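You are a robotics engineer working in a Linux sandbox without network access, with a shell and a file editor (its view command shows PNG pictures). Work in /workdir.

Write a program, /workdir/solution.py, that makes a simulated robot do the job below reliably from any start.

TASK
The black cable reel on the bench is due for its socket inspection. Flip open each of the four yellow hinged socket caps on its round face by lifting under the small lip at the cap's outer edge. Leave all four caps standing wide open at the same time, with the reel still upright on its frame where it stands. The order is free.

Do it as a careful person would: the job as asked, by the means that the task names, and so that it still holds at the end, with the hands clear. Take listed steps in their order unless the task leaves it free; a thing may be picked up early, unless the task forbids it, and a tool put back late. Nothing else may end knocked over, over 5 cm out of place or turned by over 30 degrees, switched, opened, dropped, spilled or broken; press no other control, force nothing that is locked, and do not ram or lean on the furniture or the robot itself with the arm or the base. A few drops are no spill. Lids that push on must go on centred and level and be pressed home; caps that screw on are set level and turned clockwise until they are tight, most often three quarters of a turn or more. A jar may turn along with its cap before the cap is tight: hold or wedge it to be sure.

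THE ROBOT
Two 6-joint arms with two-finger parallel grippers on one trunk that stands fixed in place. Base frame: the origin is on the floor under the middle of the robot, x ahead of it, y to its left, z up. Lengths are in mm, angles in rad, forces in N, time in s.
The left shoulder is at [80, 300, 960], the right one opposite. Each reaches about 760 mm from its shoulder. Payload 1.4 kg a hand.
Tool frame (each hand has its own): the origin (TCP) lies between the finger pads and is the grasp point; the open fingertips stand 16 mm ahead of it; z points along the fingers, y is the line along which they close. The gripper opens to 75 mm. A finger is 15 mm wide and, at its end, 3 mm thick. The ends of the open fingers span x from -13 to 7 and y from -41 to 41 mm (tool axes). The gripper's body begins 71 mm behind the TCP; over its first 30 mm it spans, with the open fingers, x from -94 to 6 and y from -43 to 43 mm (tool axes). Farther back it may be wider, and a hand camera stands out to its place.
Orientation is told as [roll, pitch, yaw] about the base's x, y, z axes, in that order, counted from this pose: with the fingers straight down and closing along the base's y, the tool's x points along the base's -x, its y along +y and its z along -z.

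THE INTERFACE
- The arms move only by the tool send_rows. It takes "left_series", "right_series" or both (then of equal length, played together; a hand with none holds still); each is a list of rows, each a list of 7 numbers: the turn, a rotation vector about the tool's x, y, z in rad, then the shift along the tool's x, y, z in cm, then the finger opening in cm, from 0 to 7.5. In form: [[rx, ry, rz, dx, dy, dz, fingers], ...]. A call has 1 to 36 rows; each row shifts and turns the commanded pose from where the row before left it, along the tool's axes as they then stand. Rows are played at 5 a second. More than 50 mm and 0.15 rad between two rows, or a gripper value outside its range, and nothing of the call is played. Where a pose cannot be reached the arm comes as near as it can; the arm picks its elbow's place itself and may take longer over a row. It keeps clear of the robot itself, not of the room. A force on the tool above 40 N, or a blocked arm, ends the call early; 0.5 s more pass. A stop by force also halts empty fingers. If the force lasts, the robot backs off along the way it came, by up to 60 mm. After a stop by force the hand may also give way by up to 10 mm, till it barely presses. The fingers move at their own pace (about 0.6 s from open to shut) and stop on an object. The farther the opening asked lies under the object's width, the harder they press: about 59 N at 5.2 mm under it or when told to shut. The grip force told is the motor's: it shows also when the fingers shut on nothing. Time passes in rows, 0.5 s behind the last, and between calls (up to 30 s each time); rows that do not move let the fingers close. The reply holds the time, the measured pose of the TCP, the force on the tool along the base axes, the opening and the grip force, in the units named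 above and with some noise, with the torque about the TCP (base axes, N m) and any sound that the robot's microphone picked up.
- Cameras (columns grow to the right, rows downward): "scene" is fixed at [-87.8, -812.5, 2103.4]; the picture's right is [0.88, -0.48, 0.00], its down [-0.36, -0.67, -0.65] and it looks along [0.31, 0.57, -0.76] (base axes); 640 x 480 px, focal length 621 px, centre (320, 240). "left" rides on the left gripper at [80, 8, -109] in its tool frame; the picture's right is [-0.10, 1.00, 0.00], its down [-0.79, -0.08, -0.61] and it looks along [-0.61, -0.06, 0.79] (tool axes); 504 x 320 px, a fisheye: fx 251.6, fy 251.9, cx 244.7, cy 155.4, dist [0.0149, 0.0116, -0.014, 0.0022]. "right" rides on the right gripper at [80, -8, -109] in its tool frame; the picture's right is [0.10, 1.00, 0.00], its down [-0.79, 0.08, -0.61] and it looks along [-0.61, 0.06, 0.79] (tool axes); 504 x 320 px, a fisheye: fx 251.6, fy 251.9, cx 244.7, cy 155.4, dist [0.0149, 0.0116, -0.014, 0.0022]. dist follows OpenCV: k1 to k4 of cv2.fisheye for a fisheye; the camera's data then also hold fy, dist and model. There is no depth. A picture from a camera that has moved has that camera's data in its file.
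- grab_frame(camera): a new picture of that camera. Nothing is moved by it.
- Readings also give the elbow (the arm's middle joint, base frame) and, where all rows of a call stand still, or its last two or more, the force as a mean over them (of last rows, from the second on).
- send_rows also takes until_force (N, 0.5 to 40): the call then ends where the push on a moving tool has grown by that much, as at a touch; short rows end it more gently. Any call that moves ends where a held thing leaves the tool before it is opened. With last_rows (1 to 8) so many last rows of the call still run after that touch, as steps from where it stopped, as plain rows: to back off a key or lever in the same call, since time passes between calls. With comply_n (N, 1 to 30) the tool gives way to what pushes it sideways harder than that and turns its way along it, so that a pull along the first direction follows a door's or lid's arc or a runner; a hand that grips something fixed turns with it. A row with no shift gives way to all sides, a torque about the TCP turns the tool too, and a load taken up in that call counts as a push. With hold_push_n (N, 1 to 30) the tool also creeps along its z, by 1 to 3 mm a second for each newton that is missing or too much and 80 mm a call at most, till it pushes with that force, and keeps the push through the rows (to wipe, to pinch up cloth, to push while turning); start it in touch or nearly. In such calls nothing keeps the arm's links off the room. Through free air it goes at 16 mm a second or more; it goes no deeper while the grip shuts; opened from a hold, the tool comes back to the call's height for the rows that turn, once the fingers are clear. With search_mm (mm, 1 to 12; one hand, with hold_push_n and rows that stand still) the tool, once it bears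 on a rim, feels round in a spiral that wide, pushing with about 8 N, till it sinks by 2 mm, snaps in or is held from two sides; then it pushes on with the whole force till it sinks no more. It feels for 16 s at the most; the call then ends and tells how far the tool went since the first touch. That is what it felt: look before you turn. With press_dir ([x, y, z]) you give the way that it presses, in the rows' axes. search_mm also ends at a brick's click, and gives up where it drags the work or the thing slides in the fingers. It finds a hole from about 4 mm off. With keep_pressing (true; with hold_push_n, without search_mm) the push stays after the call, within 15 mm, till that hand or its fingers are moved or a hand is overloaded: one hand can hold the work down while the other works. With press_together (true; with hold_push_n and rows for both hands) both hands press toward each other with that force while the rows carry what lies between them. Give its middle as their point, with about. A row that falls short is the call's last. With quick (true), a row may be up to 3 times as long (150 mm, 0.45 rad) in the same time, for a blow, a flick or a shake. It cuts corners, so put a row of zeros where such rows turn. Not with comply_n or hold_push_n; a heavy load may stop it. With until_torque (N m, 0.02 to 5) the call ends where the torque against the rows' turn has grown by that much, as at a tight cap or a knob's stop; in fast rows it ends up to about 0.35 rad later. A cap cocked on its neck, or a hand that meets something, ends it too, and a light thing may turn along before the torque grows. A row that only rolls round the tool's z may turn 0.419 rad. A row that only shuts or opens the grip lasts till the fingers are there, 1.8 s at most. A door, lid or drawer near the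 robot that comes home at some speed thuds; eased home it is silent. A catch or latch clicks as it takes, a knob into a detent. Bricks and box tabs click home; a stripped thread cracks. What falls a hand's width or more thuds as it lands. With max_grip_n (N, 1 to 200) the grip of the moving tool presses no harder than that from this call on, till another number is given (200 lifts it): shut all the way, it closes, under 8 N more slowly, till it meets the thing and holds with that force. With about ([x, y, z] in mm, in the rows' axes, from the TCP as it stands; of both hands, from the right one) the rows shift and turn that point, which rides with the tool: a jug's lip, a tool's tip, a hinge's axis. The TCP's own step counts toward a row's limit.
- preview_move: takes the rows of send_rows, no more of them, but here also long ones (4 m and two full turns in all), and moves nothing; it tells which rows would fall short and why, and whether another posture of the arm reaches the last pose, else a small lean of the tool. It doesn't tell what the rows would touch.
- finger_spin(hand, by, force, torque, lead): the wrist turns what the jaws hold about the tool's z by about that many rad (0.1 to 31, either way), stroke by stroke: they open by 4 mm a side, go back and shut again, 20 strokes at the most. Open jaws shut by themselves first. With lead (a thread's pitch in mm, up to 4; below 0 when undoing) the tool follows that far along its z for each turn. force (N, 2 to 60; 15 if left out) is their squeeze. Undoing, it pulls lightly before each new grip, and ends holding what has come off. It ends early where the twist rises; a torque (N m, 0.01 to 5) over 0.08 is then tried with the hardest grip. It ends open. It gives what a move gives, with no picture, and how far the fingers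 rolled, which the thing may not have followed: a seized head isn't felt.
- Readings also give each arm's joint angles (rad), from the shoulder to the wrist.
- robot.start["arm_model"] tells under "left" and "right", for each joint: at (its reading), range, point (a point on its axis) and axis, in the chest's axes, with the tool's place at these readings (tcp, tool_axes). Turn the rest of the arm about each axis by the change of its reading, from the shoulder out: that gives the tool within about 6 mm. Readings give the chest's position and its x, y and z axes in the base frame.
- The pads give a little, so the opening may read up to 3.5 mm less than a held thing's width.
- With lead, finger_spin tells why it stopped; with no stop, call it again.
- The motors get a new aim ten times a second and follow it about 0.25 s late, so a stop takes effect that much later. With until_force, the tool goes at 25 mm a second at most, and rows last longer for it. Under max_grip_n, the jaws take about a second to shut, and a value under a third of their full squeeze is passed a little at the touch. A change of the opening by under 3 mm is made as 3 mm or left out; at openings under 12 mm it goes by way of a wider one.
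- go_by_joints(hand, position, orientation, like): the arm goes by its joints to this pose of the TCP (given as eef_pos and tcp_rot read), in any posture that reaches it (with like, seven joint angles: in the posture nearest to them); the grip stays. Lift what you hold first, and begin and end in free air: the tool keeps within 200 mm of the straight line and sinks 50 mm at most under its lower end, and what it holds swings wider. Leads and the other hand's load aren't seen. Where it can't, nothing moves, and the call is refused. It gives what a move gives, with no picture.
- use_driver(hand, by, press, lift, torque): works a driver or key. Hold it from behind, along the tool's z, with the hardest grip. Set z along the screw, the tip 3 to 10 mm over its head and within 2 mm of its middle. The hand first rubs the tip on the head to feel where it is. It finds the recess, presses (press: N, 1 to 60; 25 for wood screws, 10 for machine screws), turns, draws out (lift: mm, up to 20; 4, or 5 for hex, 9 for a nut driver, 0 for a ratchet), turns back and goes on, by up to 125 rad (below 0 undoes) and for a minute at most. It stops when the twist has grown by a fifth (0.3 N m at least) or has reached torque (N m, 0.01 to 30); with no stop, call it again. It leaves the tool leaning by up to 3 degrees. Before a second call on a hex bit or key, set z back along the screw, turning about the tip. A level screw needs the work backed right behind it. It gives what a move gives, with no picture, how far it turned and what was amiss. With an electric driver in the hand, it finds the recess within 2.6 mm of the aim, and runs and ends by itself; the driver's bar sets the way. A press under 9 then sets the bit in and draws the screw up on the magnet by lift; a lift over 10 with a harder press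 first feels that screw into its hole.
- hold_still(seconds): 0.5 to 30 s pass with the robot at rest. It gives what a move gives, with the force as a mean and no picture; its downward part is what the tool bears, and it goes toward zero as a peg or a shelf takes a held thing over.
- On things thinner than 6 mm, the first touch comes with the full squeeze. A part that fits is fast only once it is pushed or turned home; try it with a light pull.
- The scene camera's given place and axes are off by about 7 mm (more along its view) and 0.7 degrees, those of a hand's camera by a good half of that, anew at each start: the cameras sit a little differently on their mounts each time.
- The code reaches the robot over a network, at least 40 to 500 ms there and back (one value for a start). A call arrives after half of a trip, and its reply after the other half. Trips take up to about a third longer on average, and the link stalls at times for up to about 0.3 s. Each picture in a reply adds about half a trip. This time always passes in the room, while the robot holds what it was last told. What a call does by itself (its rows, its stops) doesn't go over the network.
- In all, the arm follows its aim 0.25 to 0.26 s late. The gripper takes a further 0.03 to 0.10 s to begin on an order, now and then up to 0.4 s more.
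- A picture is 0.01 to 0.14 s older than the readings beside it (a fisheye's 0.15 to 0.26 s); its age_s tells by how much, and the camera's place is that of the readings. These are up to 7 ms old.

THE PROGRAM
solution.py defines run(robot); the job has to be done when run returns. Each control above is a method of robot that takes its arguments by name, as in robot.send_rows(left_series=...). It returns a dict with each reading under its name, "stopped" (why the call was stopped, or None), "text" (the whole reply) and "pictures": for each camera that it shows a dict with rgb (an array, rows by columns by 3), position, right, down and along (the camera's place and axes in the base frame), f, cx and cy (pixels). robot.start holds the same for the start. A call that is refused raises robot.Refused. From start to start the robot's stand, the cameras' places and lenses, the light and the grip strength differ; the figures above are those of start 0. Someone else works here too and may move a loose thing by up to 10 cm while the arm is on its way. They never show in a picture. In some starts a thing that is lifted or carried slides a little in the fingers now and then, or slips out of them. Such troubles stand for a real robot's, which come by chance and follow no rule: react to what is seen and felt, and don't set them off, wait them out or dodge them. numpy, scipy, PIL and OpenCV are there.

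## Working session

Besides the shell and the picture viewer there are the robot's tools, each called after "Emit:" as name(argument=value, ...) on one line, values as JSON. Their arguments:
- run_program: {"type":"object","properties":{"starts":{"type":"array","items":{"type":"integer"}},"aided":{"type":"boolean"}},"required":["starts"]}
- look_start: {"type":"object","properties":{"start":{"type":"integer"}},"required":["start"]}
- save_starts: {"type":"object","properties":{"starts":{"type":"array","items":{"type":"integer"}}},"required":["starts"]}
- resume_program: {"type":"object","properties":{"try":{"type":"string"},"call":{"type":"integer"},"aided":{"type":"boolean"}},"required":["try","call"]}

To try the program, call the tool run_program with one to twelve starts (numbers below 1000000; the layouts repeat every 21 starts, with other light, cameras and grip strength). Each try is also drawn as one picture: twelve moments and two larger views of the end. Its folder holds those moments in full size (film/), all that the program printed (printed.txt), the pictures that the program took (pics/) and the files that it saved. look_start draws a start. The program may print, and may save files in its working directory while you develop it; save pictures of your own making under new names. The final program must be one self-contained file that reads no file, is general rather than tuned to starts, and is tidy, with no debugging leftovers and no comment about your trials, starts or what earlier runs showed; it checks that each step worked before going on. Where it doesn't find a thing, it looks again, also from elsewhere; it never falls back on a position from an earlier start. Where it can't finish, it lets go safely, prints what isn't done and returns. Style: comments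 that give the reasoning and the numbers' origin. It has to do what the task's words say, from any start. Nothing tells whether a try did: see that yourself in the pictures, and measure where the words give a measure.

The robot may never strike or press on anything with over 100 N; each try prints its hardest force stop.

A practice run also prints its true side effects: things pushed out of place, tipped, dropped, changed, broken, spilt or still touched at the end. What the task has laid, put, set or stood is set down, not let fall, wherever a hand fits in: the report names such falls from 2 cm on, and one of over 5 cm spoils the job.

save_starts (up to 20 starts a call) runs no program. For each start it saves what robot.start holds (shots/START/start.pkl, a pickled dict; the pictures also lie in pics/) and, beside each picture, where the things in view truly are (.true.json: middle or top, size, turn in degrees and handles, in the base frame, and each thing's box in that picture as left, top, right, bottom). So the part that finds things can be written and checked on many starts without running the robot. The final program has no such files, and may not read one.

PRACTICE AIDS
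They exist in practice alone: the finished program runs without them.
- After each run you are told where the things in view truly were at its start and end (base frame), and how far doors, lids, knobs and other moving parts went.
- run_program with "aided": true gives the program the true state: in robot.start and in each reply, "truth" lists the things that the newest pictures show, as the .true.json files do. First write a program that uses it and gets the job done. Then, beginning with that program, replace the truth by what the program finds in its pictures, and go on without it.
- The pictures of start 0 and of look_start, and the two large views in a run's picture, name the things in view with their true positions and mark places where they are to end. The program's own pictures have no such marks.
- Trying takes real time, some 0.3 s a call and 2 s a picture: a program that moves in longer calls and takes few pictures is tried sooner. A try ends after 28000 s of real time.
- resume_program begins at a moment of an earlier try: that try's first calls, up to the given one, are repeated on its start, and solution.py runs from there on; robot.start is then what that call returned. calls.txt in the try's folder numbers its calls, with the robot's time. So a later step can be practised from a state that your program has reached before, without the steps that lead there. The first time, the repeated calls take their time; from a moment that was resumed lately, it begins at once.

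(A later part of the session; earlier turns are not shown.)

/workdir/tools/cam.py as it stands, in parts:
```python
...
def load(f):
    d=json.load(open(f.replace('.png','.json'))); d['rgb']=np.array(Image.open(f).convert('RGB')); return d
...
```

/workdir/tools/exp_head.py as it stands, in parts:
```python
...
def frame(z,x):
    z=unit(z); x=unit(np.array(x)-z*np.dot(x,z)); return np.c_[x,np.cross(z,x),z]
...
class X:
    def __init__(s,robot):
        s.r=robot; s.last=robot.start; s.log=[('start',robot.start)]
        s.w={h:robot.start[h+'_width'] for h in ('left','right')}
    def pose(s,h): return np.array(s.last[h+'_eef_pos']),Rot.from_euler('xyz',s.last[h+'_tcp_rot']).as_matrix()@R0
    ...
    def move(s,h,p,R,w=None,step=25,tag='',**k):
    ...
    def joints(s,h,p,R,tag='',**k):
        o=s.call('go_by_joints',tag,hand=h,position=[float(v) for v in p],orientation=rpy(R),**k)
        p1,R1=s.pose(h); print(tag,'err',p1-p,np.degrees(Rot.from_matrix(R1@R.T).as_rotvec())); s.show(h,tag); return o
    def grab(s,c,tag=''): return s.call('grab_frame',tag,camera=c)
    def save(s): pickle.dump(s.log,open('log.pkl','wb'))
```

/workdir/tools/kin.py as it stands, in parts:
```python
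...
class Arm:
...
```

View /workdir/view/a.png

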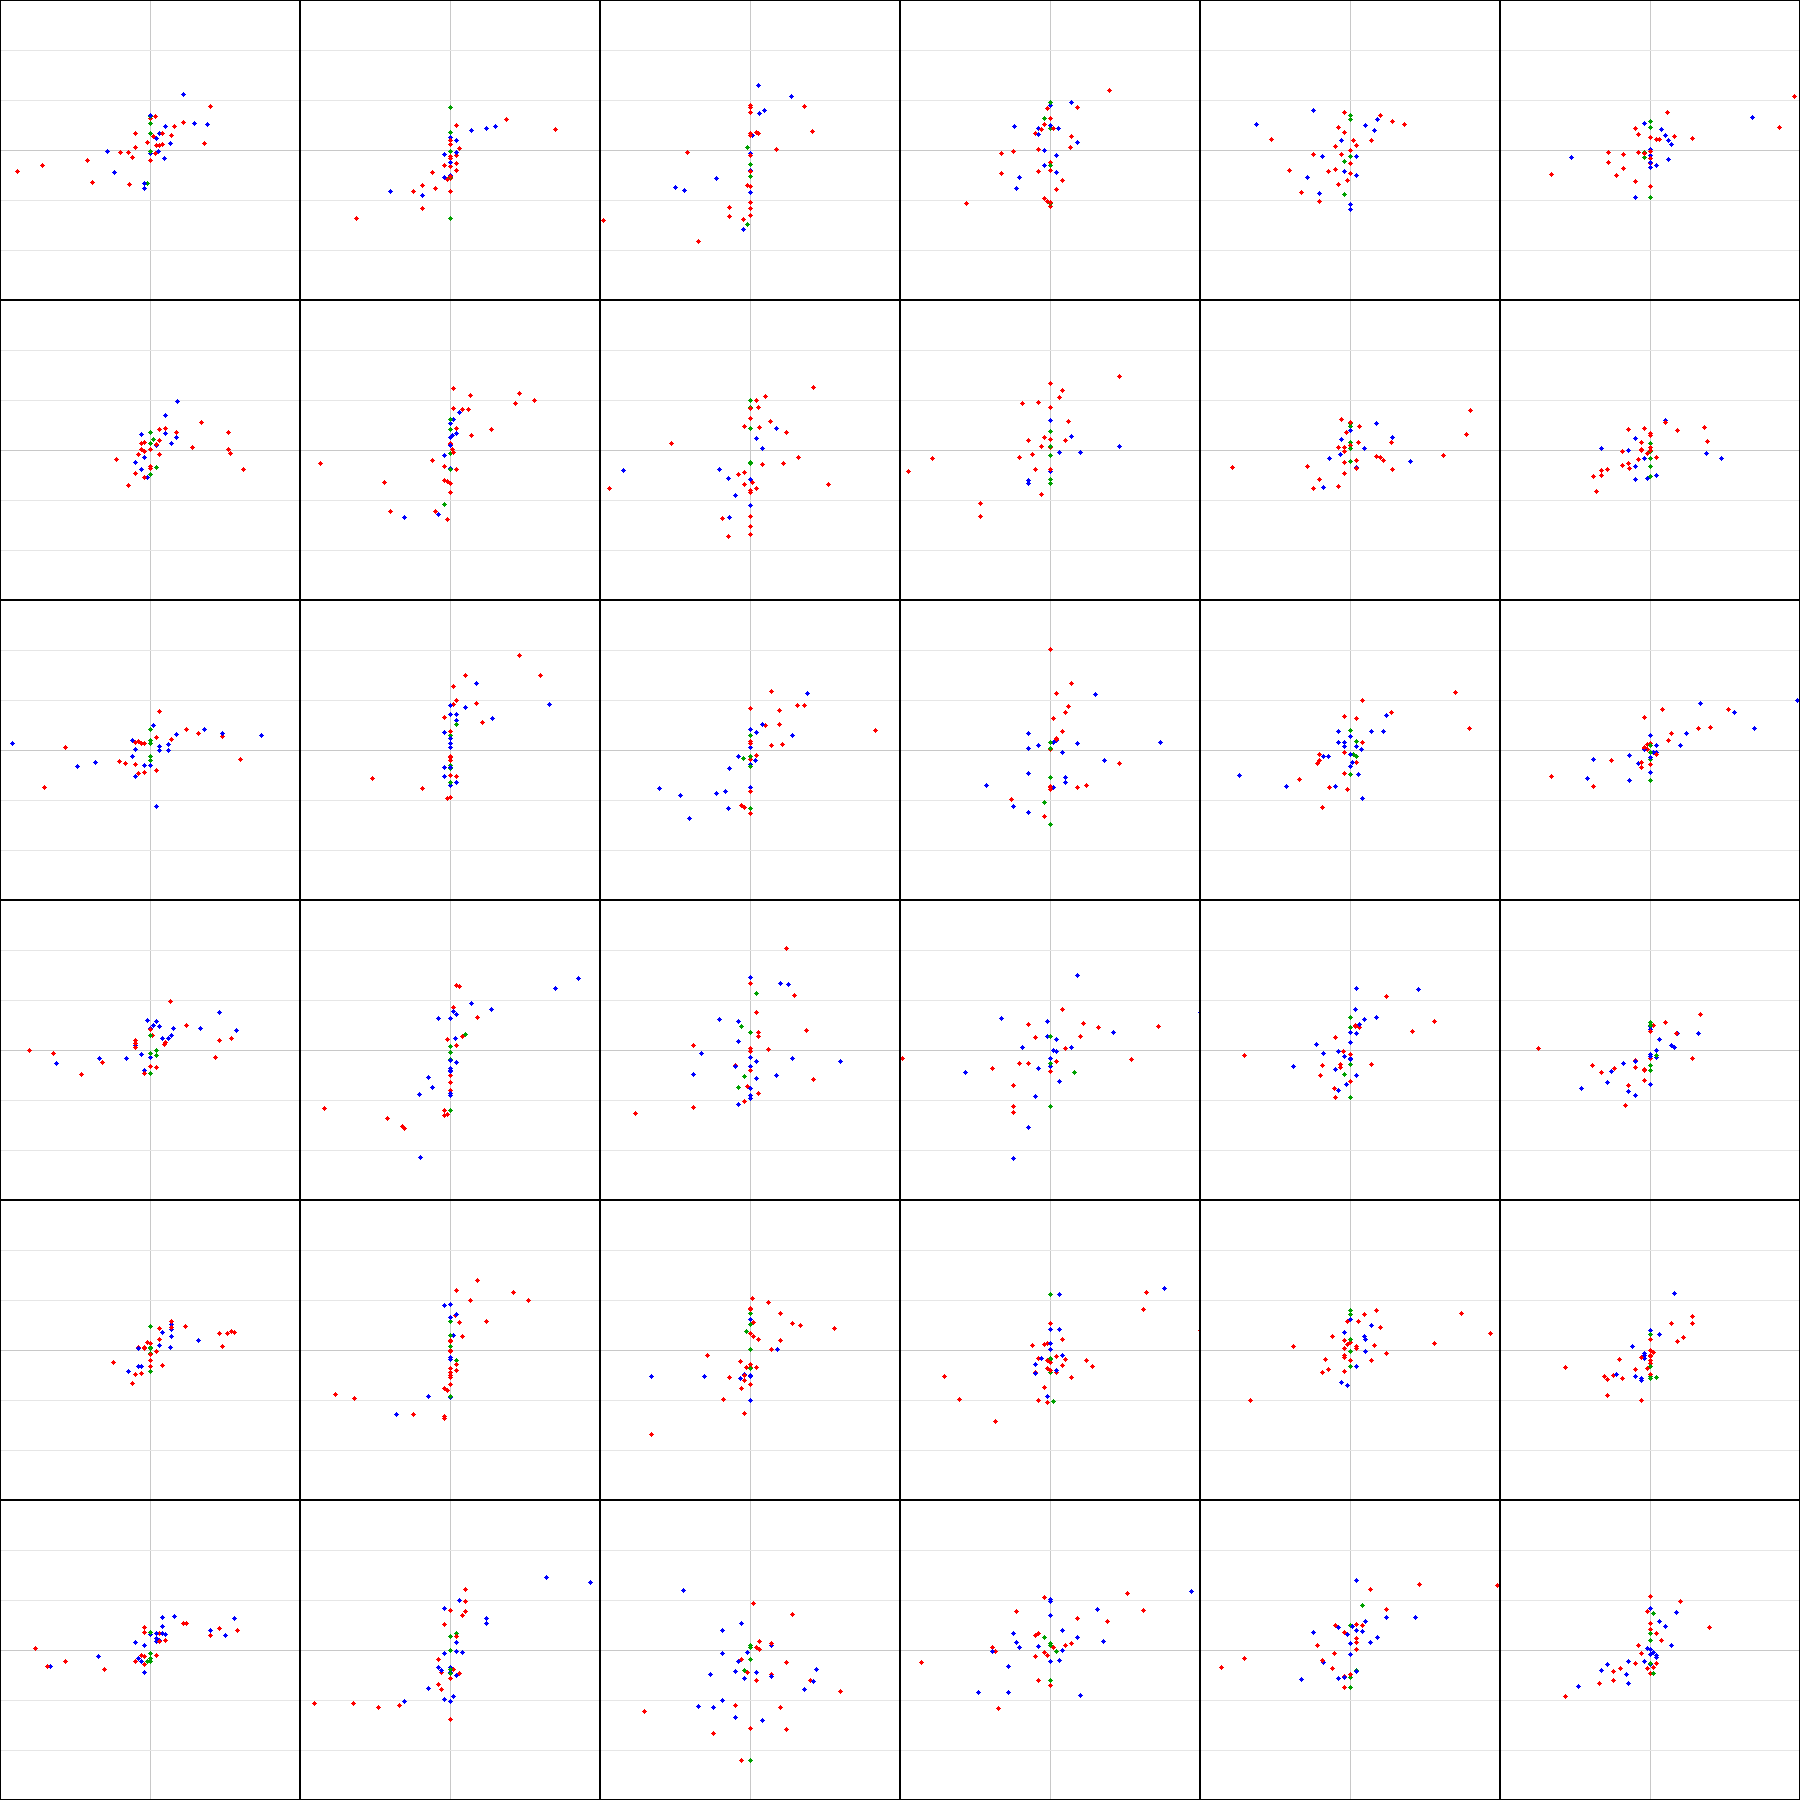

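```bash
cd /workdir; cat > tools/fric2.py <<'E'
import sys; sys.path.insert(0,'tools')
from kin import *
np.set_printoptions(precision=1,suppress=True,linewidth=200)
for run,segs in [('004_start0',[0,1,2,3]),('004_start1',[1,3])]:
    am,data=pickle.load(open(f'runs/{run}/fric.pkl','rb'))
    st={'arm_model':am,'chest position':[0,0,960]}
    for sg in segs:
        D=data[sg*46:(sg+1)*46]; h=D[0][0]; a=Arm(st,h)
        E=np.array([np.array(d[5][h+'_eef_pos'])-d[2] for d in D])
        print(run,sg,E.mean(0),E.std(0))
        if run=='004_start0' and sg==1:
            for i in range(1,46):
                d=D[i]; print(d[4],round(d[5]['clock']-D[i-1][5]['clock'],1),'dcmd',d[2]-D[i-1][2],'err',E[i],'dq cmd',(d[1]-D[i-1][1])[a.free]*1000,'qerr',(d[1]-d[5][h+'_joint angles'])[a.free]*1000,'F',d[5][h+'_wrist_force'])
E
python3 tools/fric2.py
```

```text
004_start0 0 [ 0.3  0.6 -1.6] [1.2 1.5 3.8]
004_start0 1 [ 0.1  0.1 -0.6] [1.5 1.6 3.6]
1 0.8 dcmd [0.1 0.6 1.1] err [-0.5  0.4 -0.5] dq cmd [-2.4 -0.6 -2.8  0.6 -1.2  5.8] qerr [  1.3   8.4 -13.7  11.8   3.4   2.9] F [-2.0, 0.2, -1.3]
1 0.9 dcmd [ 1.1 -3.2 -8.8] err [-0.3  1.7  4.8] dq cmd [ 3.6  9.6 14.8 -6.4 -7.9 -4.5] qerr [ 1.9 11.  -2.9  9.4 -2.5 -0.7] F [-0.9, 0.7, -0.9]
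1 0.9 dcmd [-10.    6.1  30.8] err [ 2.2 -0.1 -6.9] dq cmd [ -3.6 -43.4 -51.8  42.6  -1.1 -19.4] qerr [  1.2 -12.4  -7.7   1.1   0.4  -4.1] F [3.4, -2.6, 0.8]
1 0.9 dcmd [ 1.5 -0.5 -1.6] err [ 0.8  0.7 -2.5] dq cmd [-1.2  4.3  2.3 -6.3 -0.6  6.5] qerr [ 0.1 -2.1 -6.4  1.8 -2.1  4.4] F [1.7, -1.2, 2.6]
3 1.3 dcmd [-0.3 -4.9  1. ] err [ 0.6  2.8 -2.6] dq cmd [11.9  4.7 -7.7  1.8  1.3  6.6] qerr [ 7.   2.6 -9.1  3.6  2.2  6. ] F [-2.1, 0.5, -2.1]
1 1.0 dcmd [13.  22.1 -6.9] err [-2.3 -1.4  4.5] dq cmd [-69.7  11.6  24.6 -44.2 -13.5   6.8] qerr [-8.7  8.2  3.4 -1.6 -7.3  3.8] F [0.8, -2.4, 3.7]
3 1.3 dcmd [-1.1 -3.7 -2. ] err [-0.9  0.6  3.8] dq cmd [11.7  2.4  0.9  5.3  3.4 -7. ] qerr [ 1.   7.6  0.3  3.7 -0.9 -5.1] F [-0.3, 0.0, 2.2]
1 0.8 dcmd [ 1.8 -4.  -6.6] err [-0.7  2.   4.3] dq cmd [11.6 10.4 11.3 -9.6  8.6 -4.1] qerr [ 3.6  4.   8.6 -5.9  4.8 -0.3] F [-1.7, 0.7, -1.3]
-1 2.2 dcmd [0. 0. 0.] err [-0.7  1.9  4.2] dq cmd [0. 0. 0. 0. 0. 0.] qerr [ 3.6  4.   8.6 -5.9  4.8 -0.3] F [0.1, 2.0, -0.4]
1 0.9 dcmd [  2.5  -6.6 -11.8] err [-1.4  2.1  3.8] dq cmd [25.9 30.3 -0.3  3.6 37.3 22.7] qerr [ 3.5 11.3 -2.7  0.7  3.1  4.5] F [1.4, -0.5, 2.6]
1 0.9 dcmd [-0.  -1.1  3.1] err [-0.3  1.7 -1.2] dq cmd [ 3.6 -1.4 -5.4 -0.3  1.4 -7.4] qerr [ 4.2  2.9 -8.1  2.4  1.4  4. ] F [2.2, -1.7, 3.9]
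3 1.3 dcmd [ 0.1  3.6 -0.3] err [-0.7 -1.4 -1. ] dq cmd [-10.7   1.   -4.6   7.3  -3.   14.3] qerr [-5.6  2.9 -5.6  2.8 -3.6 -0.7] F [-3.6, 0.6, -4.4]
1 0.9 dcmd [-12.8  -5.6   6.8] err [ 2.5 -2.4 -2.5] dq cmd [ 32.6 -31.4  -0.1  35.   13.7 -25.6] qerr [-4.  -6.5 -7.7 14.8 -3.9 -8.2] F [2.8, -1.2, -0.2]
3 1.4 dcmd [ 0.9 -2.9 -1.5] err [-0.3 -0.2 -2.2] dq cmd [  0.7   3.5   1.8  -5.2 -12.6   1.6] qerr [-3.3 -1.1 -5.9 -0.4 -7.5 -5.7] F [3.1, -1.1, 3.0]
1 0.9 dcmd [4.2 6.1 0.9] err [-2.5 -1.6 -1.1] dq cmd [-10.8   7.3  -3.   -8.4  16.  -15.4] qerr [-7.   4.2 -4.9 -3.8 -1.5 -5.1] F [1.0, -0.8, 2.5]
1 0.9 dcmd [  2.7 -22.1 -23.6] err [-1.6  3.7  6.3] dq cmd [ 16.4  27.   38.5 -32.5 -74.7  25.9] qerr [  4.4   9.3  12.6 -13.3  -3.2   1.8] F [0.8, -0.3, 2.2]
3 1.3 dcmd [-0.9  3.8  3.9] err [0.3 0.5 0.4] dq cmd [ -4.3 -10.    0.7  -0.4   8.5  -0.5] qerr [ 3.1 -0.8  4.3 -6.7  5.3  1.3] F [0.2, -0.6, 0.5]
-1 2.2 dcmd [0. 0. 0.] err [0.3 0.5 0.3] dq cmd [0. 0. 0. 0. 0. 0.] qerr [ 2.1 -0.8  4.3 -6.7  5.3  1.3] F [1.3, -0.4, 1.8]
1 0.9 dcmd [-1.4  1.9 -1.4] err [ 1.2 -0.4 -0.1] dq cmd [-3.7 -3.2  3.3  5.7  0.1  9.1] qerr [ 1.4 -4.   4.5 -1.   5.5  5.4] F [2.0, -2.3, 3.1]
3 1.2 dcmd [-5.3  1.1 -4.8] err [-0.6  0.7  0. ] dq cmd [  6.8   9.4 -18.5  54.    8.9  -8.1] qerr [ 3.2  3.4 -4.  -1.   5.4  2.3] F [-2.2, 1.9, -3.4]
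1 0.9 dcmd [2.4 1.5 5. ] err [-1.9  0.1 -3.4] dq cmd [ -5.5  -2.4  -5.  -10.9   0.1  -3.8] qerr [-0.2  1.  -7.  -9.   5.4  1.5] F [-2.4, 0.9, -3.7]
3 1.3 dcmd [ 0.1 -4.   0.6] err [-2.6  1.8 -3.2] dq cmd [11.8  4.3 -4.1 -4.2 11.1 20.8] qerr [  2.5   5.4 -11.1  -6.2   2.6  -1.7] F [-1.5, 1.4, -1.2]
1 1.1 dcmd [ -0.3 -11.3  15.6] err [-0.2  0.4 -3.6] dq cmd [ 23.7 -13.4 -13.7 -27.6  -4.9   2.2] qerr [  0.2  -6.1   1.2 -10.8  -0.4  -1.4] F [3.8, -0.7, 3.2]
3 1.3 dcmd [ 0.4  3.9 -3.2] err [-0.  -1.5 -0.7] dq cmd [-7.1  2.4  3.2  6.4  4.2 -5.6] qerr [-3.9 -3.6  2.4 -4.3  3.8 -0.1] F [-0.1, -0.1, -0.7]
1 0.9 dcmd [0.2 2.8 1.4] err [ 0.2 -2.3 -1.5] dq cmd [ -3.6  -3.1   0.4   0.5   5.1 -12. ] qerr [-5.5 -6.7  4.7 -3.8 -2.1 -3.1] F [0.8, 0.2, -1.6]
1 0.8 dcmd [ 5.4 23.9 -5.2] err [ 1.3 -2.7  3.7] dq cmd [-51.4   4.9   7.2   7.5  17.7 -21.3] qerr [-4.8 -3.8 10.   3.7  1.5 -5.3] F [-0.4, -1.6, 0.1]
-1 2.2 dcmd [0. 0. 0.] err [ 1.2 -2.5  3.7] dq cmd [0. 0. 0. 0. 0. 0.] qerr [-4.8 -3.8 10.   3.7  1.5 -5.3] F [1.6, -0.8, 1.1]
1 0.9 dcmd [-1.9 -0.4 -2.2] err [ 2.  -2.1  2.4] dq cmd [ 1.1 -1.6  2.8  8.1 -3.1  5.9] qerr [-3.7 -3.4  5.8  5.8  0.5  0.5] F [2.3, -1.6, 2.8]
1 0.9 dcmd [-3.4  1.1  1.9] err [ 4.3 -2.6  0.2] dq cmd [  0.5 -11.6   2.4   7.7   0.5   2.7] qerr [ -3.2 -14.    8.2  10.5   1.    3.3] F [2.0, -1.7, 2.3]
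1 0.9 dcmd [  1.2  -6.2 -11.1] err [ 1.3 -0.5  5.3] dq cmd [ -9.6  15.2   7.4  -3.7 -43.4  65.8] qerr [-1.8  0.2 10.6  1.8 -3.4  5.1] F [-1.8, 0.9, -1.3]
1 0.9 dcmd [-0.5  2.1  5.7] err [ 2.1 -1.1  0.1] dq cmd [-1.1 -8.7 -4.2 -1.3  6.6 -8.3] qerr [ 0.1 -8.5  6.4  0.5  6.1 -0.2] F [1.4, -1.4, -0.6]
1 0.8 dcmd [ 2.2  3.6 11. ] err [ 1.5 -1.8 -6. ] dq cmd [ -9.7  -8.7 -12.9 -12.1   1.6   0. ] qerr [ -4.6 -12.3  -4.6  -1.6  -1.3  -0.1] F [3.2, -1.0, 3.3]
1 0.9 dcmd [-3.4 -4.1 13.6] err [ 0.2  1.  -2.8] dq cmd [ 27.1 -33.3  19.  -49.8  49.2  60.7] qerr [ 5.5 -2.6 -1.6 -4.4  7.9  1.6] F [1.7, 0.1, 2.7]
1 0.9 dcmd [ 1.9 -0.6  2.2] err [-0.7  1.5 -3.4] dq cmd [ -2.3   3.9  -6.9  -2.5  -9.6 -19.4] qerr [ 1.2  1.3 -8.5 -0.9 -3.7 -3.9] F [2.3, -0.3, 1.4]
3 1.3 dcmd [-3.  -0.2 -8.9] err [-0.7  0.9  1.7] dq cmd [ 7.2  5.8  5.8 24.6  9.  -4.3] qerr [ 1.4  6.1 -2.7  0.8  0.3 -3.2] F [-1.2, 1.0, -2.3]
-1 2.1 dcmd [0. 0. 0.] err [-0.7  0.8  1.8] dq cmd [0. 0. 0. 0. 0. 0.] qerr [ 1.4  6.1 -2.7  0.8  0.3 -3.2] F [-2.0, 1.1, -1.7]
1 0.9 dcmd [  4.3   3.  -20.2] err [-0.7  0.7  2.5] dq cmd [ 0.6 31.7 21.8 -0.4 29.6  0.4] qerr [-1.   9.8 -6.9  9.3 -1.1  0.2] F [-1.7, 2.5, -1.7]
1 0.9 dcmd [ 1.  -2.7  1.7] err [-1.4  1.7 -0.3] dq cmd [  0.5   2.3  -6.3  -0.8 -14.7  -9.8] qerr [  1.5   8.2 -13.2   8.5  -5.8  -2.6] F [-0.8, 1.4, -0.8]
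1 0.9 dcmd [-1.  -7.5 -1.6] err [-1.1  1.9 -0.3] dq cmd [ 13.    5.1  -3.6   4.8 -13.9  -3.2] qerr [  0.5  12.3 -16.8  13.3  -7.7  -1.9] F [-1.6, 1.7, -1.7]
1 0.9 dcmd [-11.7  -3.3   2.7] err [ 1.1  0.6 -8.2] dq cmd [ 25.9 -19.6  -7.5  55.3   0.9 -68.2] qerr [ -0.6  -6.3 -17.4   8.6  -4.7  -2. ] F [0.0, -0.5, -4.3]
1 0.8 dcmd [ 2.3 -1.  -2.5] err [-0.9  0.1 -5.6] dq cmd [ -4.4   6.8   2.1  -6.5 -12.5  -8.7] qerr [ -1.   -0.4 -15.3   2.1  -3.2  -3.8] F [-1.1, 0.6, -2.2]
3 1.3 dcmd [0.8 1.8 1. ] err [-0.7 -0.4 -4.2] dq cmd [-6.6  1.4 -5.1  3.9 -5.5 -7.2] qerr [ -2.6   0.9 -13.4   6.   -1.7  -6. ] F [-2.2, -0.5, -2.9]
3 1.5 dcmd [ -7.3 -22.2  23.1] err [ 3.2  2.7 -6.4] dq cmd [ 21.2 -29.4 -32.8  -3.4 -94.3  -9.8] qerr [  9.7 -13.4  -4.2  -0.5   3.9   0.2] F [3.4, -1.8, 2.5]
3 1.3 dcmd [1.6 7.6 1.1] err [ 1.8 -1.4 -5.6] dq cmd [-13.2  -3.5   1.8  -0.7  13.7  -3.9] qerr [ -1.5 -12.9  -2.4  -1.1  -2.3  -1.7] F [2.0, -0.2, -0.6]
-1 2.2 dcmd [0. 0. 0.] err [ 1.7 -1.7 -5.5] dq cmd [0. 0. 0. 0. 0. 0.] qerr [ -3.5 -10.9  -2.4  -1.1  -2.3  -1.7] F [0.4, -0.6, 0.2]
004_start0 2 [-0.3 -0.3  0.1] [1.1 1.4 4.8]
004_start0 3 [ 0.4 -0.1 -1. ] [1.6 1.7 4.1]
004_start1 1 [-0.   0.1 -1.1] [1.4 1.6 4.9]
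004_start1 3 [ 0.5 -0.3 -2.5] [1.5 1.9 4.8]
```

```bash
cd /workdir; sed -i "s/s.w={h:robot.start\[h+'_width'\] for h in ('left','right')}/s.w={h:75. for h in ('left','right')}/" tools/exp_head.py; cat > tools/e3.py <<'E'
def run(robot):
    x=X(robot)
    fx=[t for t in robot.start['truth'] if 'first socket' in t['name']][0]['centre'][0]
    for h,sg in (('left',1),('right',-1)):
        p,R=x.pose(h)
        x.move(h,[p[0]-15,p[1],1060],R,tag='up')
        assert x.pose(h)[0][2]>1030
        x.joints(h,[340,sg*250,1120],frame([.5,0,-1],[-1,0,0]),tag='cal'); x.grab(h,h+'cal')
        x.joints(h,[380,80+sg*120,1130],frame([1,-sg*.2,-.6],[0,0,-1]),tag='look'); x.grab(h,h+'look')
        x.joints(h,[fx-70,80+sg*20,1070],frame([1,-sg*.2,-.5],[0,0,-1]),tag='near'); x.grab(h,h+'near')
        x.move(h,*x.pose(h),w=0); x.grab(h,h+'shut')
        x.joints(h,[330,sg*300,1100],frame([1,0,-1],[0,0,-1]),tag='home')
    x.save()
E
(cat tools/exp_head.py; cat tools/e3.py) > solution.py
```

```text
(no output)
```

Emit:
run_program(starts=[1,2,3,5,7,9,16,19], aided=true)

```text
start 1: the program ran to its end; ended at 19 s after 20 calls; force stops 0; side effects: none; picture: runs/005_start1/film.png
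truly, at the start (base frame, mm): cable reel first socket flap middle [660.0, 68.0, 1096.0], turned to 0.1 degrees (shut 0.0, open 95.0); cable reel second socket flap middle [660.0, 36.0, 1041.0], turned to -0.0 degrees (shut 0.0, open 95.0); cable reel third socket flap middle [660.0, 91.0, 1009.0], turned to -0.0 degrees (shut 0.0, open 95.0); cable reel fourth socket flap middle [660.0, 123.0, 1064.0], turned to 0.0 degrees (shut 0.0, open 95.0); tall carton long front flap middle [444.0, 304.0, 653.0], turned to 96.0 degrees (shut 0.0, open 190.0); staple gun lever middle [388.0, -629.0, 914.0], turned to -0.0 degrees (shut 0.0, open 22.0); paper roll stand far brake knob middle [246.0, 501.0, 605.0], turned to -0.0 degrees (shut 0.0, open 120.0); staple gun middle [459.0, -649.0, 914.0], turned -90.0 degrees; paper roll stand tear bar middle [20.0, 552.0, 754.0], turned to -0.0 degrees (shut 0.0, open 18.0); moulded foam insert middle [640.0, 535.0, 1006.0], turned -93.0 degrees; tall carton short right flap middle [608.0, 200.0, 618.0], turned to 61.7 degrees (shut 0.0, open 190.0); black-taped carton middle [645.0, 535.0, 980.0], turned -93.0 degrees
truly, at the end (base frame, mm): cable reel first socket flap middle [660.0, 68.0, 1096.0], turned to 0.1 degrees (shut 0.0, open 95.0); cable reel second socket flap middle [660.0, 36.0, 1041.0], turned to -0.0 degrees (shut 0.0, open 95.0); cable reel third socket flap middle [660.0, 91.0, 1009.0], turned to -0.0 degrees (shut 0.0, open 95.0); cable reel fourth socket flap middle [660.0, 123.0, 1064.0], turned to 0.0 degrees (shut 0.0, open 95.0); staple gun lever middle [388.0, -629.0, 914.0], turned to -0.0 degrees (shut 0.0, open 22.0); staple gun middle [459.0, -649.0, 914.0], turned -90.0 degrees; moulded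 foam insert middle [640.0, 535.0, 1006.0], turned -93.0 degrees; black-taped carton middle [645.0, 535.0, 980.0], turned -93.0 degrees
truly, parts that move: cable reel first socket flap turns from 0 (shut) to 95 (open) degrees: 0.1 at the start, 0.1 to 0.1 on the way, 0.1 at the end; cable reel second socket flap turns from 0 (shut) to 95 (open) degrees: -0 at the start, -0 to -0 on the way, -0 at the end; cable reel third socket flap turns from 0 (shut) to 95 (open) degrees: -0 at the start, -0 to -0 on the way, -0 at the end; cable reel fourth socket flap turns from 0 (shut) to 95 (open) degrees: 0 at the start, 0 to 0 on the way, 0 at the end; tall carton long front flap turns from 0 (shut) to 190 (open) degrees: 96 at the start, 96 to 96 on the way, 96 at the end; staple gun lever turns from 0 (shut) to 22 (open) degrees: -0 at the start, -0 to -0 on the way, -0 at the end; paper roll stand far brake knob turns from 0 (shut) to 120 (open) degrees: -0 at the start, -0 to -0 on the way, -0 at the end; paper roll stand tear bar turns from 0 (shut) to 18 (open) degrees: -0 at the start, -0 to -0 on the way, -0 at the end
up err [  1.6  -0.3 -28.1] [ 0.003  0.344 -0.057]
up left t 2.2 [292.9, 299.7, 1031.9] [0.007, 0.002, -0.01] F [0.6, 0.1, -1.4] w 75.1 q [0.007, 0.038, 0.0, 1.581, 1.525, 1.578, -0.005] None
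cal err [-0.2 -0.2 -2.6] [ 0.157  0.552 -0.44 ]
cal left t 3.2 [339.8, 249.8, 1117.4] [0.003, -0.454, -0.009] F [-0.3, 1.4, -1.8] w 75.1 q [0.201, -0.065, 0.0, 1.337, 1.424, 1.658, 0.173] None
look err [ 0.6 -0.2  0.6] [-0.395  0.424  0.323]
look left t 4.6 [380.6, 199.8, 1130.6] [-0.016, -1.033, -0.178] F [3.0, 0.8, 4.4] w 75.1 q [0.36, -0.4, 0.0, 1.85, 0.663, 1.71, 0.094] None
near err [-2.9  2.7 -5.3] [0.266 0.937 0.176]
near left t 6.2 [587.1, 102.7, 1064.7] [0.003, -1.098, -0.197] F [-5.4, 2.8, -2.4] w 75.1 q [0.407, 0.386, 0.0, 1.388, 0.279, 1.759, 0.096] None
 err [ 1.3 -1.3  4.5] [-0.26  -0.649 -0.084]
 left t 7.9 [588.4, 101.4, 1069.2] [-0.002, -1.11, -0.194] F [-3.2, 1.9, -1.1] w 0.0 q [0.407, 0.386, 0.0, 1.381, 0.274, 1.759, 0.096] None
home err [2.  0.1 3.2] [ 0.282 -0.722  0.285]
home left t 9.4 [332.0, 300.1, 1103.2] [0.007, -0.798, 0.0] F [1.9, 0.2, 2.8] w 0.0 q [0.007, -0.463, 0.0, 1.84, 0.969, 1.583, 0.003] None
up err [  1.4   0.3 -29.8] [0.007 0.516 0.115]
up right t 11.5 [291.2, -301.2, 1030.2] [-0.01, 0.014, -0.012] F [-3.5, -0.7, -3.0] w 75.1 q [0.0, 0.04, 0.0, 1.587, 1.527, 1.581, 0.012] None
cal err [ 0.1  1.  -2.1] [0.101 0.381 0.624]
cal right t 12.5 [340.1, -249.0, 1117.9] [0.002, -0.457, 0.01] F [-2.8, -2.3, -5.7] w 75.1 q [0.202, -0.066, 0.0, 1.337, 1.421, 1.653, 0.173] None
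look err [-0.5 -0.2  2.6] [ 0.148 -0.146  0.462]
look right t 14.0 [379.5, -40.2, 1132.6] [0.004, -1.042, 0.202] F [0.8, 2.2, 4.7] w 75.1 q [0.864, -0.042, 0.0, 1.552, 0.698, 2.128, 0.374] None
near err [-1.2 -1.4  3.8] [ 0.348  0.062 -0.678]
near right t 15.7 [588.8, 58.6, 1073.8] [0.014, -1.115, 0.173] F [1.1, 1.1, 1.3] w 75.1 q [0.695, 0.88, 0.0, 0.546, 0.656, 2.021, 0.246] None
 err [ 0.6  0.8 -1.5] [-0.184  0.025  0.328]
 right t 17.4 [589.4, 59.4, 1072.3] [0.007, -1.114, 0.185] F [-4.1, -3.0, -2.2] w 0.0 q [0.695, 0.885, 0.0, 0.543, 0.653, 2.018, 0.241] None
home err [3.6 0.1 2.4] [ 0.079 -0.608 -0.205]
home right t 19.3 [333.6, -299.9, 1102.4] [0.002, -0.796, -0.005] F [3.2, 1.3, 3.8] w 0.0 q [0.002, -0.457, 0.0, 1.838, 0.965, 1.574, 0.003] None

start 2: the program crashed; ended at 2 s after 1 calls; force stops 0; side effects: none; picture: runs/005_start2/film.png
truly, at the start (base frame, mm): cable reel first socket flap middle [610.0, 68.0, 1096.0], turned to 0.1 degrees (shut 0.0, open 95.0); cable reel second socket flap middle [610.0, 36.0, 1041.0], turned to -0.0 degrees (shut 0.0, open 95.0); cable reel third socket flap middle [610.0, 91.0, 1009.0], turned to -0.0 degrees (shut 0.0, open 95.0); cable reel fourth socket flap middle [610.0, 123.0, 1064.0], turned to 0.0 degrees (shut 0.0, open 95.0); tall carton long front flap middle [394.0, 304.0, 653.0], turned to 96.0 degrees (shut 0.0, open 190.0); staple gun middle [409.0, -649.0, 914.0], turned -90.0 degrees; paper roll stand far brake knob middle [196.0, 501.0, 605.0], turned to -0.0 degrees (shut 0.0, open 120.0); moulded foam insert middle [590.0, 535.0, 1006.0], turned -93.0 degrees; black-taped carton middle [595.0, 535.0, 980.0], turned -93.0 degrees; tall carton short right flap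 middle [558.0, 200.0, 618.0], turned to 61.7 degrees (shut 0.0, open 190.0); paper roll stand tear bar middle [-30.0, 552.0, 754.0], turned to -0.0 degrees (shut 0.0, open 18.0); stretch film dispenser middle [769.0, -287.0, 936.0], turned -52.0 degrees
truly, at the end (base frame, mm): cable reel first socket flap middle [610.0, 68.0, 1096.0], turned to 0.1 degrees (shut 0.0, open 95.0); cable reel second socket flap middle [610.0, 36.0, 1041.0], turned to -0.0 degrees (shut 0.0, open 95.0); cable reel third socket flap middle [610.0, 91.0, 1009.0], turned to -0.0 degrees (shut 0.0, open 95.0); cable reel fourth socket flap middle [610.0, 123.0, 1064.0], turned to 0.0 degrees (shut 0.0, open 95.0); staple gun middle [409.0, -649.0, 914.0], turned -90.0 degrees; moulded foam insert middle [590.0, 535.0, 1006.0], turned -93.0 degrees; black-taped carton middle [595.0, 535.0, 980.0], turned -93.0 degrees; tall carton long front flap middle [394.0, 304.0, 653.0], turned to 96.0 degrees (shut 0.0, open 190.0); stretch film dispenser middle [769.0, -287.0, 936.0], turned -52.0 degrees
truly, parts that move: cable reel first socket flap turns from 0 (shut) to 95 (open) degrees: 0.1 at the start, 0.1 to 0.1 on the way, 0.1 at the end; cable reel second socket flap turns from 0 (shut) to 95 (open) degrees: -0 at the start, -0 to -0 on the way, -0 at the end; cable reel third socket flap turns from 0 (shut) to 95 (open) degrees: -0 at the start, -0 to -0 on the way, -0 at the end; cable reel fourth socket flap turns from 0 (shut) to 95 (open) degrees: 0 at the start, 0 to 0 on the way, 0 at the end; tall carton long front flap turns from 0 (shut) to 190 (open) degrees: 96 at the start, 96 to 96 on the way, 96 at the end; paper roll stand far brake knob turns from 0 (shut) to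 120 (open) degrees: -0 at the start, -0 to -0 on the way, -0 at the end; tall carton short right flap turns from 0 (shut) to 190 (open) degrees: 61.7 at the start, 61.7 to 61.7 on the way, 61.7 at the end; paper roll stand tear bar turns from 0 (shut) to 18 (open) degrees: -0 at the start, -0 to -0 on the way, -0 at the end
up err [  1.6  -0.5 -30.8] [-0.     0.516  0.057]
up left t 2.0 [289.0, 301.9, 1029.2] [0.007, 0.021, 0.001] F [-1.1, -0.8, -3.1] w 75.0 q [-0.002, 0.038, 0.0, 1.595, 1.531, 1.578, -0.002] None
Traceback (most recent call last):
  File "solution.py", line 46, in run
    assert x.pose(h)[0][2]>1030
           ^^^^^^^^^^^^^^^^^^^^
AssertionError

start 3: the program ran to its end; ended at 19 s after 20 calls; force stops 0; side effects: none; picture: runs/005_start3/film.png
truly, at the start (base frame, mm): cable reel first socket flap middle [560.0, 68.0, 1096.0], turned to 0.1 degrees (shut 0.0, open 95.0); cable reel second socket flap middle [560.0, 36.0, 1041.0], turned to -0.0 degrees (shut 0.0, open 95.0); cable reel third socket flap middle [560.0, 91.0, 1009.0], turned to -0.0 degrees (shut 0.0, open 95.0); cable reel fourth socket flap middle [560.0, 123.0, 1064.0], turned to 0.0 degrees (shut 0.0, open 95.0); staple gun lever middle [288.0, -629.0, 914.0], turned to -0.0 degrees (shut 0.0, open 22.0); staple gun middle [359.0, -649.0, 914.0], turned -90.0 degrees; moulded foam insert middle [540.0, 535.0, 1006.0], turned -93.0 degrees; black-taped carton middle [545.0, 535.0, 980.0], turned -93.0 degrees; staple gun magazine slider middle [403.0, -753.0, 914.0], slid to 0.0 (shut 0.0, open 90.0); tall carton long front flap middle [344.0, 304.0, 653.0], turned to 96.0 degrees (shut 0.0, open 190.0); cable reel drum middle [637.0, 80.0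, 1052.0], turned to 0.2 degrees (shut 0.0, open 360.0); black-taped carton long back flap middle [646.0, 530.0, 1079.0], turned to 42.0 degrees (shut 0.0, open 190.0); cable reel middle [643.0, 80.0, 1058.0], turned -90.0 degrees
truly, at the end (base frame, mm): cable reel first socket flap middle [560.0, 68.0, 1096.0], turned to 0.1 degrees (shut 0.0, open 95.0); cable reel second socket flap middle [560.0, 36.0, 1041.0], turned to -0.0 degrees (shut 0.0, open 95.0); cable reel third socket flap middle [560.0, 91.0, 1009.0], turned to -0.0 degrees (shut 0.0, open 95.0); cable reel fourth socket flap middle [560.0, 123.0, 1064.0], turned to 0.0 degrees (shut 0.0, open 95.0); moulded foam insert middle [540.0, 535.0, 1006.0], turned -93.0 degrees; black-taped carton middle [545.0, 535.0, 980.0], turned -93.0 degrees; staple gun lever middle [288.0, -629.0, 914.0], turned to -0.0 degrees (shut 0.0, open 22.0); cable reel drum middle [637.0, 80.0, 1052.0], turned to 0.2 degrees (shut 0.0, open 360.0); staple gun middle [359.0, -649.0, 914.0], turned -90.0 degrees; black-taped carton long back flap middle [646.0, 530.0, 1079.0], turned to 42.0 degrees (shut 0.0, open 190.0); stretch film dispenser middle [719.0, -287.0, 936.0], turned -52.0 degrees; cable reel middle [643.0, 80.0, 1058.0], turned -90.0 degrees
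truly, parts that move: cable reel first socket flap turns from 0 (shut) to 95 (open) degrees: 0.1 at the start, 0.1 to 0.1 on the way, 0.1 at the end; cable reel second socket flap turns from 0 (shut) to 95 (open) degrees: -0 at the start, -0 to -0 on the way, -0 at the end; cable reel third socket flap turns from 0 (shut) to 95 (open) degrees: -0 at the start, -0 to -0 on the way, -0 at the end; cable reel fourth socket flap turns from 0 (shut) to 95 (open) degrees: 0 at the start, 0 to 0 on the way, 0 at the end; staple gun lever turns from 0 (shut) to 22 (open) degrees: -0 at the start, -0 to -0 on the way, -0 at the end; staple gun magazine slider slides from 0 (shut) to 90 (open) mm: 0 at the start, 0 to 0 on the way, 0 at the end; tall carton long front flap turns from 0 (shut) to 190 (open) degrees: 96 at the start, 96 to 96 on the way, 96 at the end; cable reel drum turns from 0 (shut) to 360 (open) degrees: 0.2 at the start, 0.2 to 0.2 on the way, 0.2 at the end
up err [ 14.7   0.2 -26.6] [-0.     0.     0.115]
up left t 1.4 [305.5, 302.6, 1033.4] [0.007, -0.002, 0.002] F [0.2, 0.3, -0.2] w 74.9 q [-0.005, 0.084, 0.0, 1.525, 1.532, 1.578, -0.003] None
cal err [-0.3 -0.4 -1.5] [-0.256  0.439 -0.299]
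cal left t 2.4 [339.7, 249.6, 1118.5] [-0.005, -0.456, -0.003] F [2.7, -0.6, 4.5] w 74.9 q [0.197, -0.065, 0.0, 1.332, 1.424, 1.651, 0.175] None
look err [ 0.9 -0.5  0.5] [-0.548  0.396 -0.153]
look left t 4.0 [380.9, 199.5, 1130.5] [-0.021, -1.034, -0.182] F [5.0, -0.5, 4.8] w 74.9 q [0.356, -0.4, 0.0, 1.854, 0.66, 1.698, 0.089] None
near err [-3.   2.5 -6.3] [ 0.729  0.837 -0.334]
near left t 5.6 [487.0, 102.5, 1063.7] [0.021, -1.098, -0.222] F [-2.4, 1.8, -2.6] w 74.9 q [0.52, 0.04, 0.0, 1.812, 0.215, 1.857, 0.14] None
 err [ 1.3 -0.1  3. ] [-0.163 -0.375  0.19 ]
 left t 7.6 [488.3, 102.4, 1066.7] [0.018, -1.105, -0.216] F [-2.6, 0.6, -1.4] w 0.0 q [0.52, 0.04, 0.0, 1.805, 0.213, 1.861, 0.141] None
home err [1.8 0.8 4. ] [ 0.081 -1.123  0.196]
home left t 9.2 [331.8, 300.8, 1104.0] [0.002, -0.805, 0.002] F [1.1, -2.1, 1.7] w 0.0 q [0.0, -0.469, 0.0, 1.843, 0.963, 1.574, 0.0] None
up err [ 14.5  -0.2 -25.6] [ 0.115 -0.    -0.114]
up right t 10.1 [237.0, -462.3, 1034.4] [-0.004, -0.004, -0.005] F [-0.4, 0.6, -0.1] w 74.9 q [-0.634, 0.023, 0.0, 1.585, 1.529, 1.573, -0.628] None
cal err [ 0.7  0.6 -3.9] [0.102 0.782 0.165]
cal right t 11.6 [340.7, -249.4, 1116.1] [0.002, -0.45, 0.002] F [1.8, -1.0, 0.0] w 74.9 q [0.199, -0.061, 0.0, 1.339, 1.421, 1.655, 0.178] None
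look err [-0.9 -1.3  4.3] [ 0.119 -0.152  0.126]
look right t 13.3 [379.1, -41.3, 1134.3] [0.003, -1.042, 0.197] F [-1.6, -3.7, -2.6] w 74.9 q [0.864, -0.044, 0.0, 1.546, 0.707, 2.131, 0.377] None
near err [-3.4  0.1 -3.7] [-0.112  0.559 -0.023]
near right t 14.9 [486.6, 60.1, 1066.3] [0.0, -1.105, 0.197] F [-2.9, -3.0, -2.3] w 74.9 q [0.84, 0.456, 0.0, 1.265, 0.41, 2.135, 0.325] None
 err [ 0.9 -0.1  1.8] [-0.216 -0.22   0.29 ]
 right t 16.9 [487.5, 60.0, 1068.1] [-0.01, -1.108, 0.211] F [-1.5, -1.7, -0.4] w 0.0 q [0.84, 0.456, 0.0, 1.262, 0.41, 2.135, 0.316] None
home err [ 2.9 -0.2  2.2] [-0.202 -0.722 -0.376]
home right t 18.9 [332.9, -300.2, 1102.2] [-0.005, -0.798, -0.003] F [2.4, 1.7, 2.4] w 0.0 q [0.005, -0.461, 0.0, 1.841, 0.965, 1.581, 0.005] None

start 5: the program ran to its end; ended at 18 s after 20 calls; force stops 0; side effects: none; picture: runs/005_start5/film.png
truly, at the start (base frame, mm): cable reel first socket flap middle [610.0, 68.0, 1096.0], turned to 0.1 degrees (shut 0.0, open 95.0); cable reel second socket flap middle [610.0, 36.0, 1041.0], turned to -0.0 degrees (shut 0.0, open 95.0); cable reel third socket flap middle [610.0, 91.0, 1009.0], turned to -0.0 degrees (shut 0.0, open 95.0); cable reel fourth socket flap middle [610.0, 123.0, 1064.0], turned to 0.0 degrees (shut 0.0, open 95.0); tall carton long front flap middle [394.0, 304.0, 653.0], turned to 96.0 degrees (shut 0.0, open 190.0); staple gun middle [409.0, -649.0, 914.0], turned -90.0 degrees; paper roll stand far brake knob middle [196.0, 501.0, 605.0], turned to -0.0 degrees (shut 0.0, open 120.0); moulded foam insert middle [590.0, 535.0, 1006.0], turned -93.0 degrees; black-taped carton middle [595.0, 535.0, 980.0], turned -93.0 degrees; tall carton short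 right flap middle [558.0, 200.0, 618.0], turned to 61.7 degrees (shut 0.0, open 190.0); paper roll stand tear bar middle [-30.0, 552.0, 754.0], turned to -0.0 degrees (shut 0.0, open 18.0); stretch film dispenser middle [769.0, -287.0, 936.0], turned -52.0 degrees
truly, at the end (base frame, mm): cable reel first socket flap middle [610.0, 68.0, 1096.0], turned to 0.1 degrees (shut 0.0, open 95.0); cable reel second socket flap middle [610.0, 36.0, 1041.0], turned to -0.0 degrees (shut 0.0, open 95.0); cable reel third socket flap middle [610.0, 91.0, 1009.0], turned to -0.0 degrees (shut 0.0, open 95.0); cable reel fourth socket flap middle [610.0, 123.0, 1064.0], turned to 0.0 degrees (shut 0.0, open 95.0); staple gun lever middle [338.0, -629.0, 914.0], turned to -0.0 degrees (shut 0.0, open 22.0); moulded foam insert middle [590.0, 535.0, 1006.0], turned -93.0 degrees; black-taped carton middle [595.0, 535.0, 980.0], turned -93.0 degrees; staple gun middle [409.0, -649.0, 914.0], turned -90.0 degrees; cable reel drum middle [687.0, 80.0, 1052.0], turned to 0.2 degrees (shut 0.0, open 360.0); black-taped carton long back flap middle [696.0, 530.0, 1079.0], turned to 42.0 degrees (shut 0.0, open 190.0); stretch film dispenser middle [769.0, -287.0, 936.0], turned -52.0 degrees
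truly, parts that move: cable reel first socket flap turns from 0 (shut) to 95 (open) degrees: 0.1 at the start, 0.1 to 0.1 on the way, 0.1 at the end; cable reel second socket flap turns from 0 (shut) to 95 (open) degrees: -0 at the start, -0 to -0 on the way, -0 at the end; cable reel third socket flap turns from 0 (shut) to 95 (open) degrees: -0 at the start, -0 to -0 on the way, -0 at the end; cable reel fourth socket flap turns from 0 (shut) to 95 (open) degrees: 0 at the start, 0 to 0 on the way, 0 at the end; tall carton long front flap turns from 0 (shut) to 190 (open) degrees: 96 at the start, 96 to 96 on the way, 96 at the end; paper roll stand far brake knob turns from 0 (shut) to 120 (open) degrees: -0 at the start, -0 to -0 on the way, -0 at the end; tall carton short right flap turns from 0 (shut) to 190 (open) degrees: 61.7 at the start, 61.7 to 61.7 on the way, 61.7 at the end; paper roll stand tear bar turns from 0 (shut) to 18 (open) degrees: -0 at the start, -0 to -0 on the way, -0 at the end
up err [  2.2   0.1 -27.8] [ 0.005  0.458 -0.115]
up left t 2.0 [293.8, 299.8, 1032.2] [0.005, 0.005, -0.012] F [-0.3, 0.0, -1.2] w 75.0 q [0.005, 0.042, 0.0, 1.576, 1.529, 1.576, -0.007] None
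cal err [ 0.   0.4 -2.8] [ 0.002  0.553 -0.516]
cal left t 3.0 [340.0, 250.4, 1117.2] [0.0, -0.454, -0.009] F [-2.1, 1.7, -4.6] w 75.0 q [0.199, -0.065, 0.0, 1.337, 1.422, 1.655, 0.171] None
look err [ 0.8  0.3 -0.1] [-0.358  0.301  0.421]
look left t 4.3 [380.8, 200.3, 1129.9] [-0.014, -1.035, -0.178] F [2.8, -1.2, 3.3] w 75.0 q [0.358, -0.401, 0.0, 1.855, 0.658, 1.712, 0.093] None
near err [-1.5  3.  -2. ] [ 0.238  0.533 -0.122]
near left t 5.7 [538.5, 103.0, 1068.0] [0.005, -1.105, -0.204] F [-4.8, 2.6, -2.1] w 75.0 q [0.454, 0.206, 0.0, 1.614, 0.23, 1.801, 0.115] None
 err [-0.1 -0.8  0.5] [-0.023 -0.112  0.   ]
 left t 7.3 [538.4, 102.2, 1068.5] [0.005, -1.107, -0.204] F [-3.7, 2.0, -1.3] w 0.0 q [0.456, 0.206, 0.0, 1.613, 0.232, 1.799, 0.115] None
home err [1.7 0.2 4.9] [ 0.28  -0.894  0.171]
home left t 8.7 [331.7, 300.2, 1104.9] [0.007, -0.801, -0.002] F [-0.2, 0.4, 1.2] w 0.0 q [0.005, -0.466, 0.0, 1.834, 0.97, 1.581, 0.003] None
up err [  2.5  -0.6 -25.7] [0.057 0.516 0.001]
up right t 11.0 [296.8, -301.0, 1034.3] [0.004, -0.008, 0.0] F [-0.9, 0.1, -3.2] w 75.0 q [-0.005, 0.044, 0.0, 1.562, 1.525, 1.567, -0.005] None
cal err [-0.9  0.5 -2.4] [0.205 0.668 0.216]
cal right t 11.9 [339.1, -249.5, 1117.6] [0.004, -0.452, 0.002] F [-0.1, -0.8, -1.5] w 75.0 q [0.199, -0.065, 0.0, 1.335, 1.426, 1.653, 0.18] None
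look err [-0.3  0.   1.3] [-0.223  0.07   0.377]
look right t 13.5 [379.7, -40.0, 1131.3] [-0.007, -1.037, 0.21] F [2.2, 1.5, 2.8] w 75.0 q [0.864, -0.037, 0.0, 1.548, 0.703, 2.129, 0.375] None
near err [-2.3  0.  -5.3] [-0.234  0.651 -0.285]
near right t 14.9 [537.7, 60.0, 1064.7] [-0.004, -1.103, 0.196] F [-3.3, -1.9, -3.0] w 75.0 q [0.763, 0.621, 0.0, 1.021, 0.469, 2.073, 0.279] None
 err [1.2 0.  4. ] [ 0.077 -0.511  0.235]
 right t 16.7 [538.9, 60.0, 1068.7] [-0.005, -1.112, 0.201] F [-3.3, -2.0, -2.2] w 0.0 q [0.761, 0.621, 0.0, 1.011, 0.468, 2.072, 0.272] None
home err [ 1.9 -0.2  0.7] [-0.    -0.092 -0.115]
home right t 18.4 [331.9, -300.2, 1100.7] [0.0, -0.787, -0.002] F [3.8, 1.3, 2.9] w 0.0 q [0.0, -0.457, 0.0, 1.841, 0.97, 1.571, 0.002] None

start 7: the program ran to its end; ended at 26 s after 20 calls; force stops 0; side effects: none; picture: runs/005_start7/film.png
truly, at the start (base frame, mm): cable reel first socket flap middle [660.0, 68.0, 1096.0], turned to 0.1 degrees (shut 0.0, open 95.0); cable reel second socket flap middle [660.0, 36.0, 1041.0], turned to -0.0 degrees (shut 0.0, open 95.0); cable reel third socket flap middle [660.0, 91.0, 1009.0], turned to -0.0 degrees (shut 0.0, open 95.0); cable reel fourth socket flap middle [660.0, 123.0, 1064.0], turned to 0.0 degrees (shut 0.0, open 95.0); tall carton long front flap middle [444.0, 304.0, 653.0], turned to 96.0 degrees (shut 0.0, open 190.0); staple gun lever middle [388.0, -629.0, 914.0], turned to -0.0 degrees (shut 0.0, open 22.0); paper roll stand far brake knob middle [246.0, 501.0, 605.0], turned to -0.0 degrees (shut 0.0, open 120.0); staple gun middle [459.0, -649.0, 914.0], turned -90.0 degrees; paper roll stand tear bar middle [20.0, 552.0, 754.0], turned to -0.0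 degrees (shut 0.0, open 18.0); moulded foam insert middle [640.0, 535.0, 1006.0], turned -93.0 degrees; tall carton short right flap middle [608.0, 200.0, 618.0], turned to 61.7 degrees (shut 0.0, open 190.0); black-taped carton middle [645.0, 535.0, 980.0], turned -93.0 degrees
truly, at the end (base frame, mm): cable reel first socket flap middle [660.0, 68.0, 1096.0], turned to 0.1 degrees (shut 0.0, open 95.0); cable reel second socket flap middle [660.0, 36.0, 1041.0], turned to -0.0 degrees (shut 0.0, open 95.0); cable reel third socket flap middle [660.0, 91.0, 1009.0], turned to -0.0 degrees (shut 0.0, open 95.0); cable reel fourth socket flap middle [660.0, 123.0, 1064.0], turned to 0.0 degrees (shut 0.0, open 95.0); staple gun lever middle [388.0, -629.0, 914.0], turned to -0.0 degrees (shut 0.0, open 22.0); moulded foam insert middle [640.0, 535.0, 1006.0], turned -93.0 degrees; staple gun middle [459.0, -649.0, 914.0], turned -90.0 degrees; black-taped carton middle [645.0, 535.0, 980.0], turned -93.0 degrees
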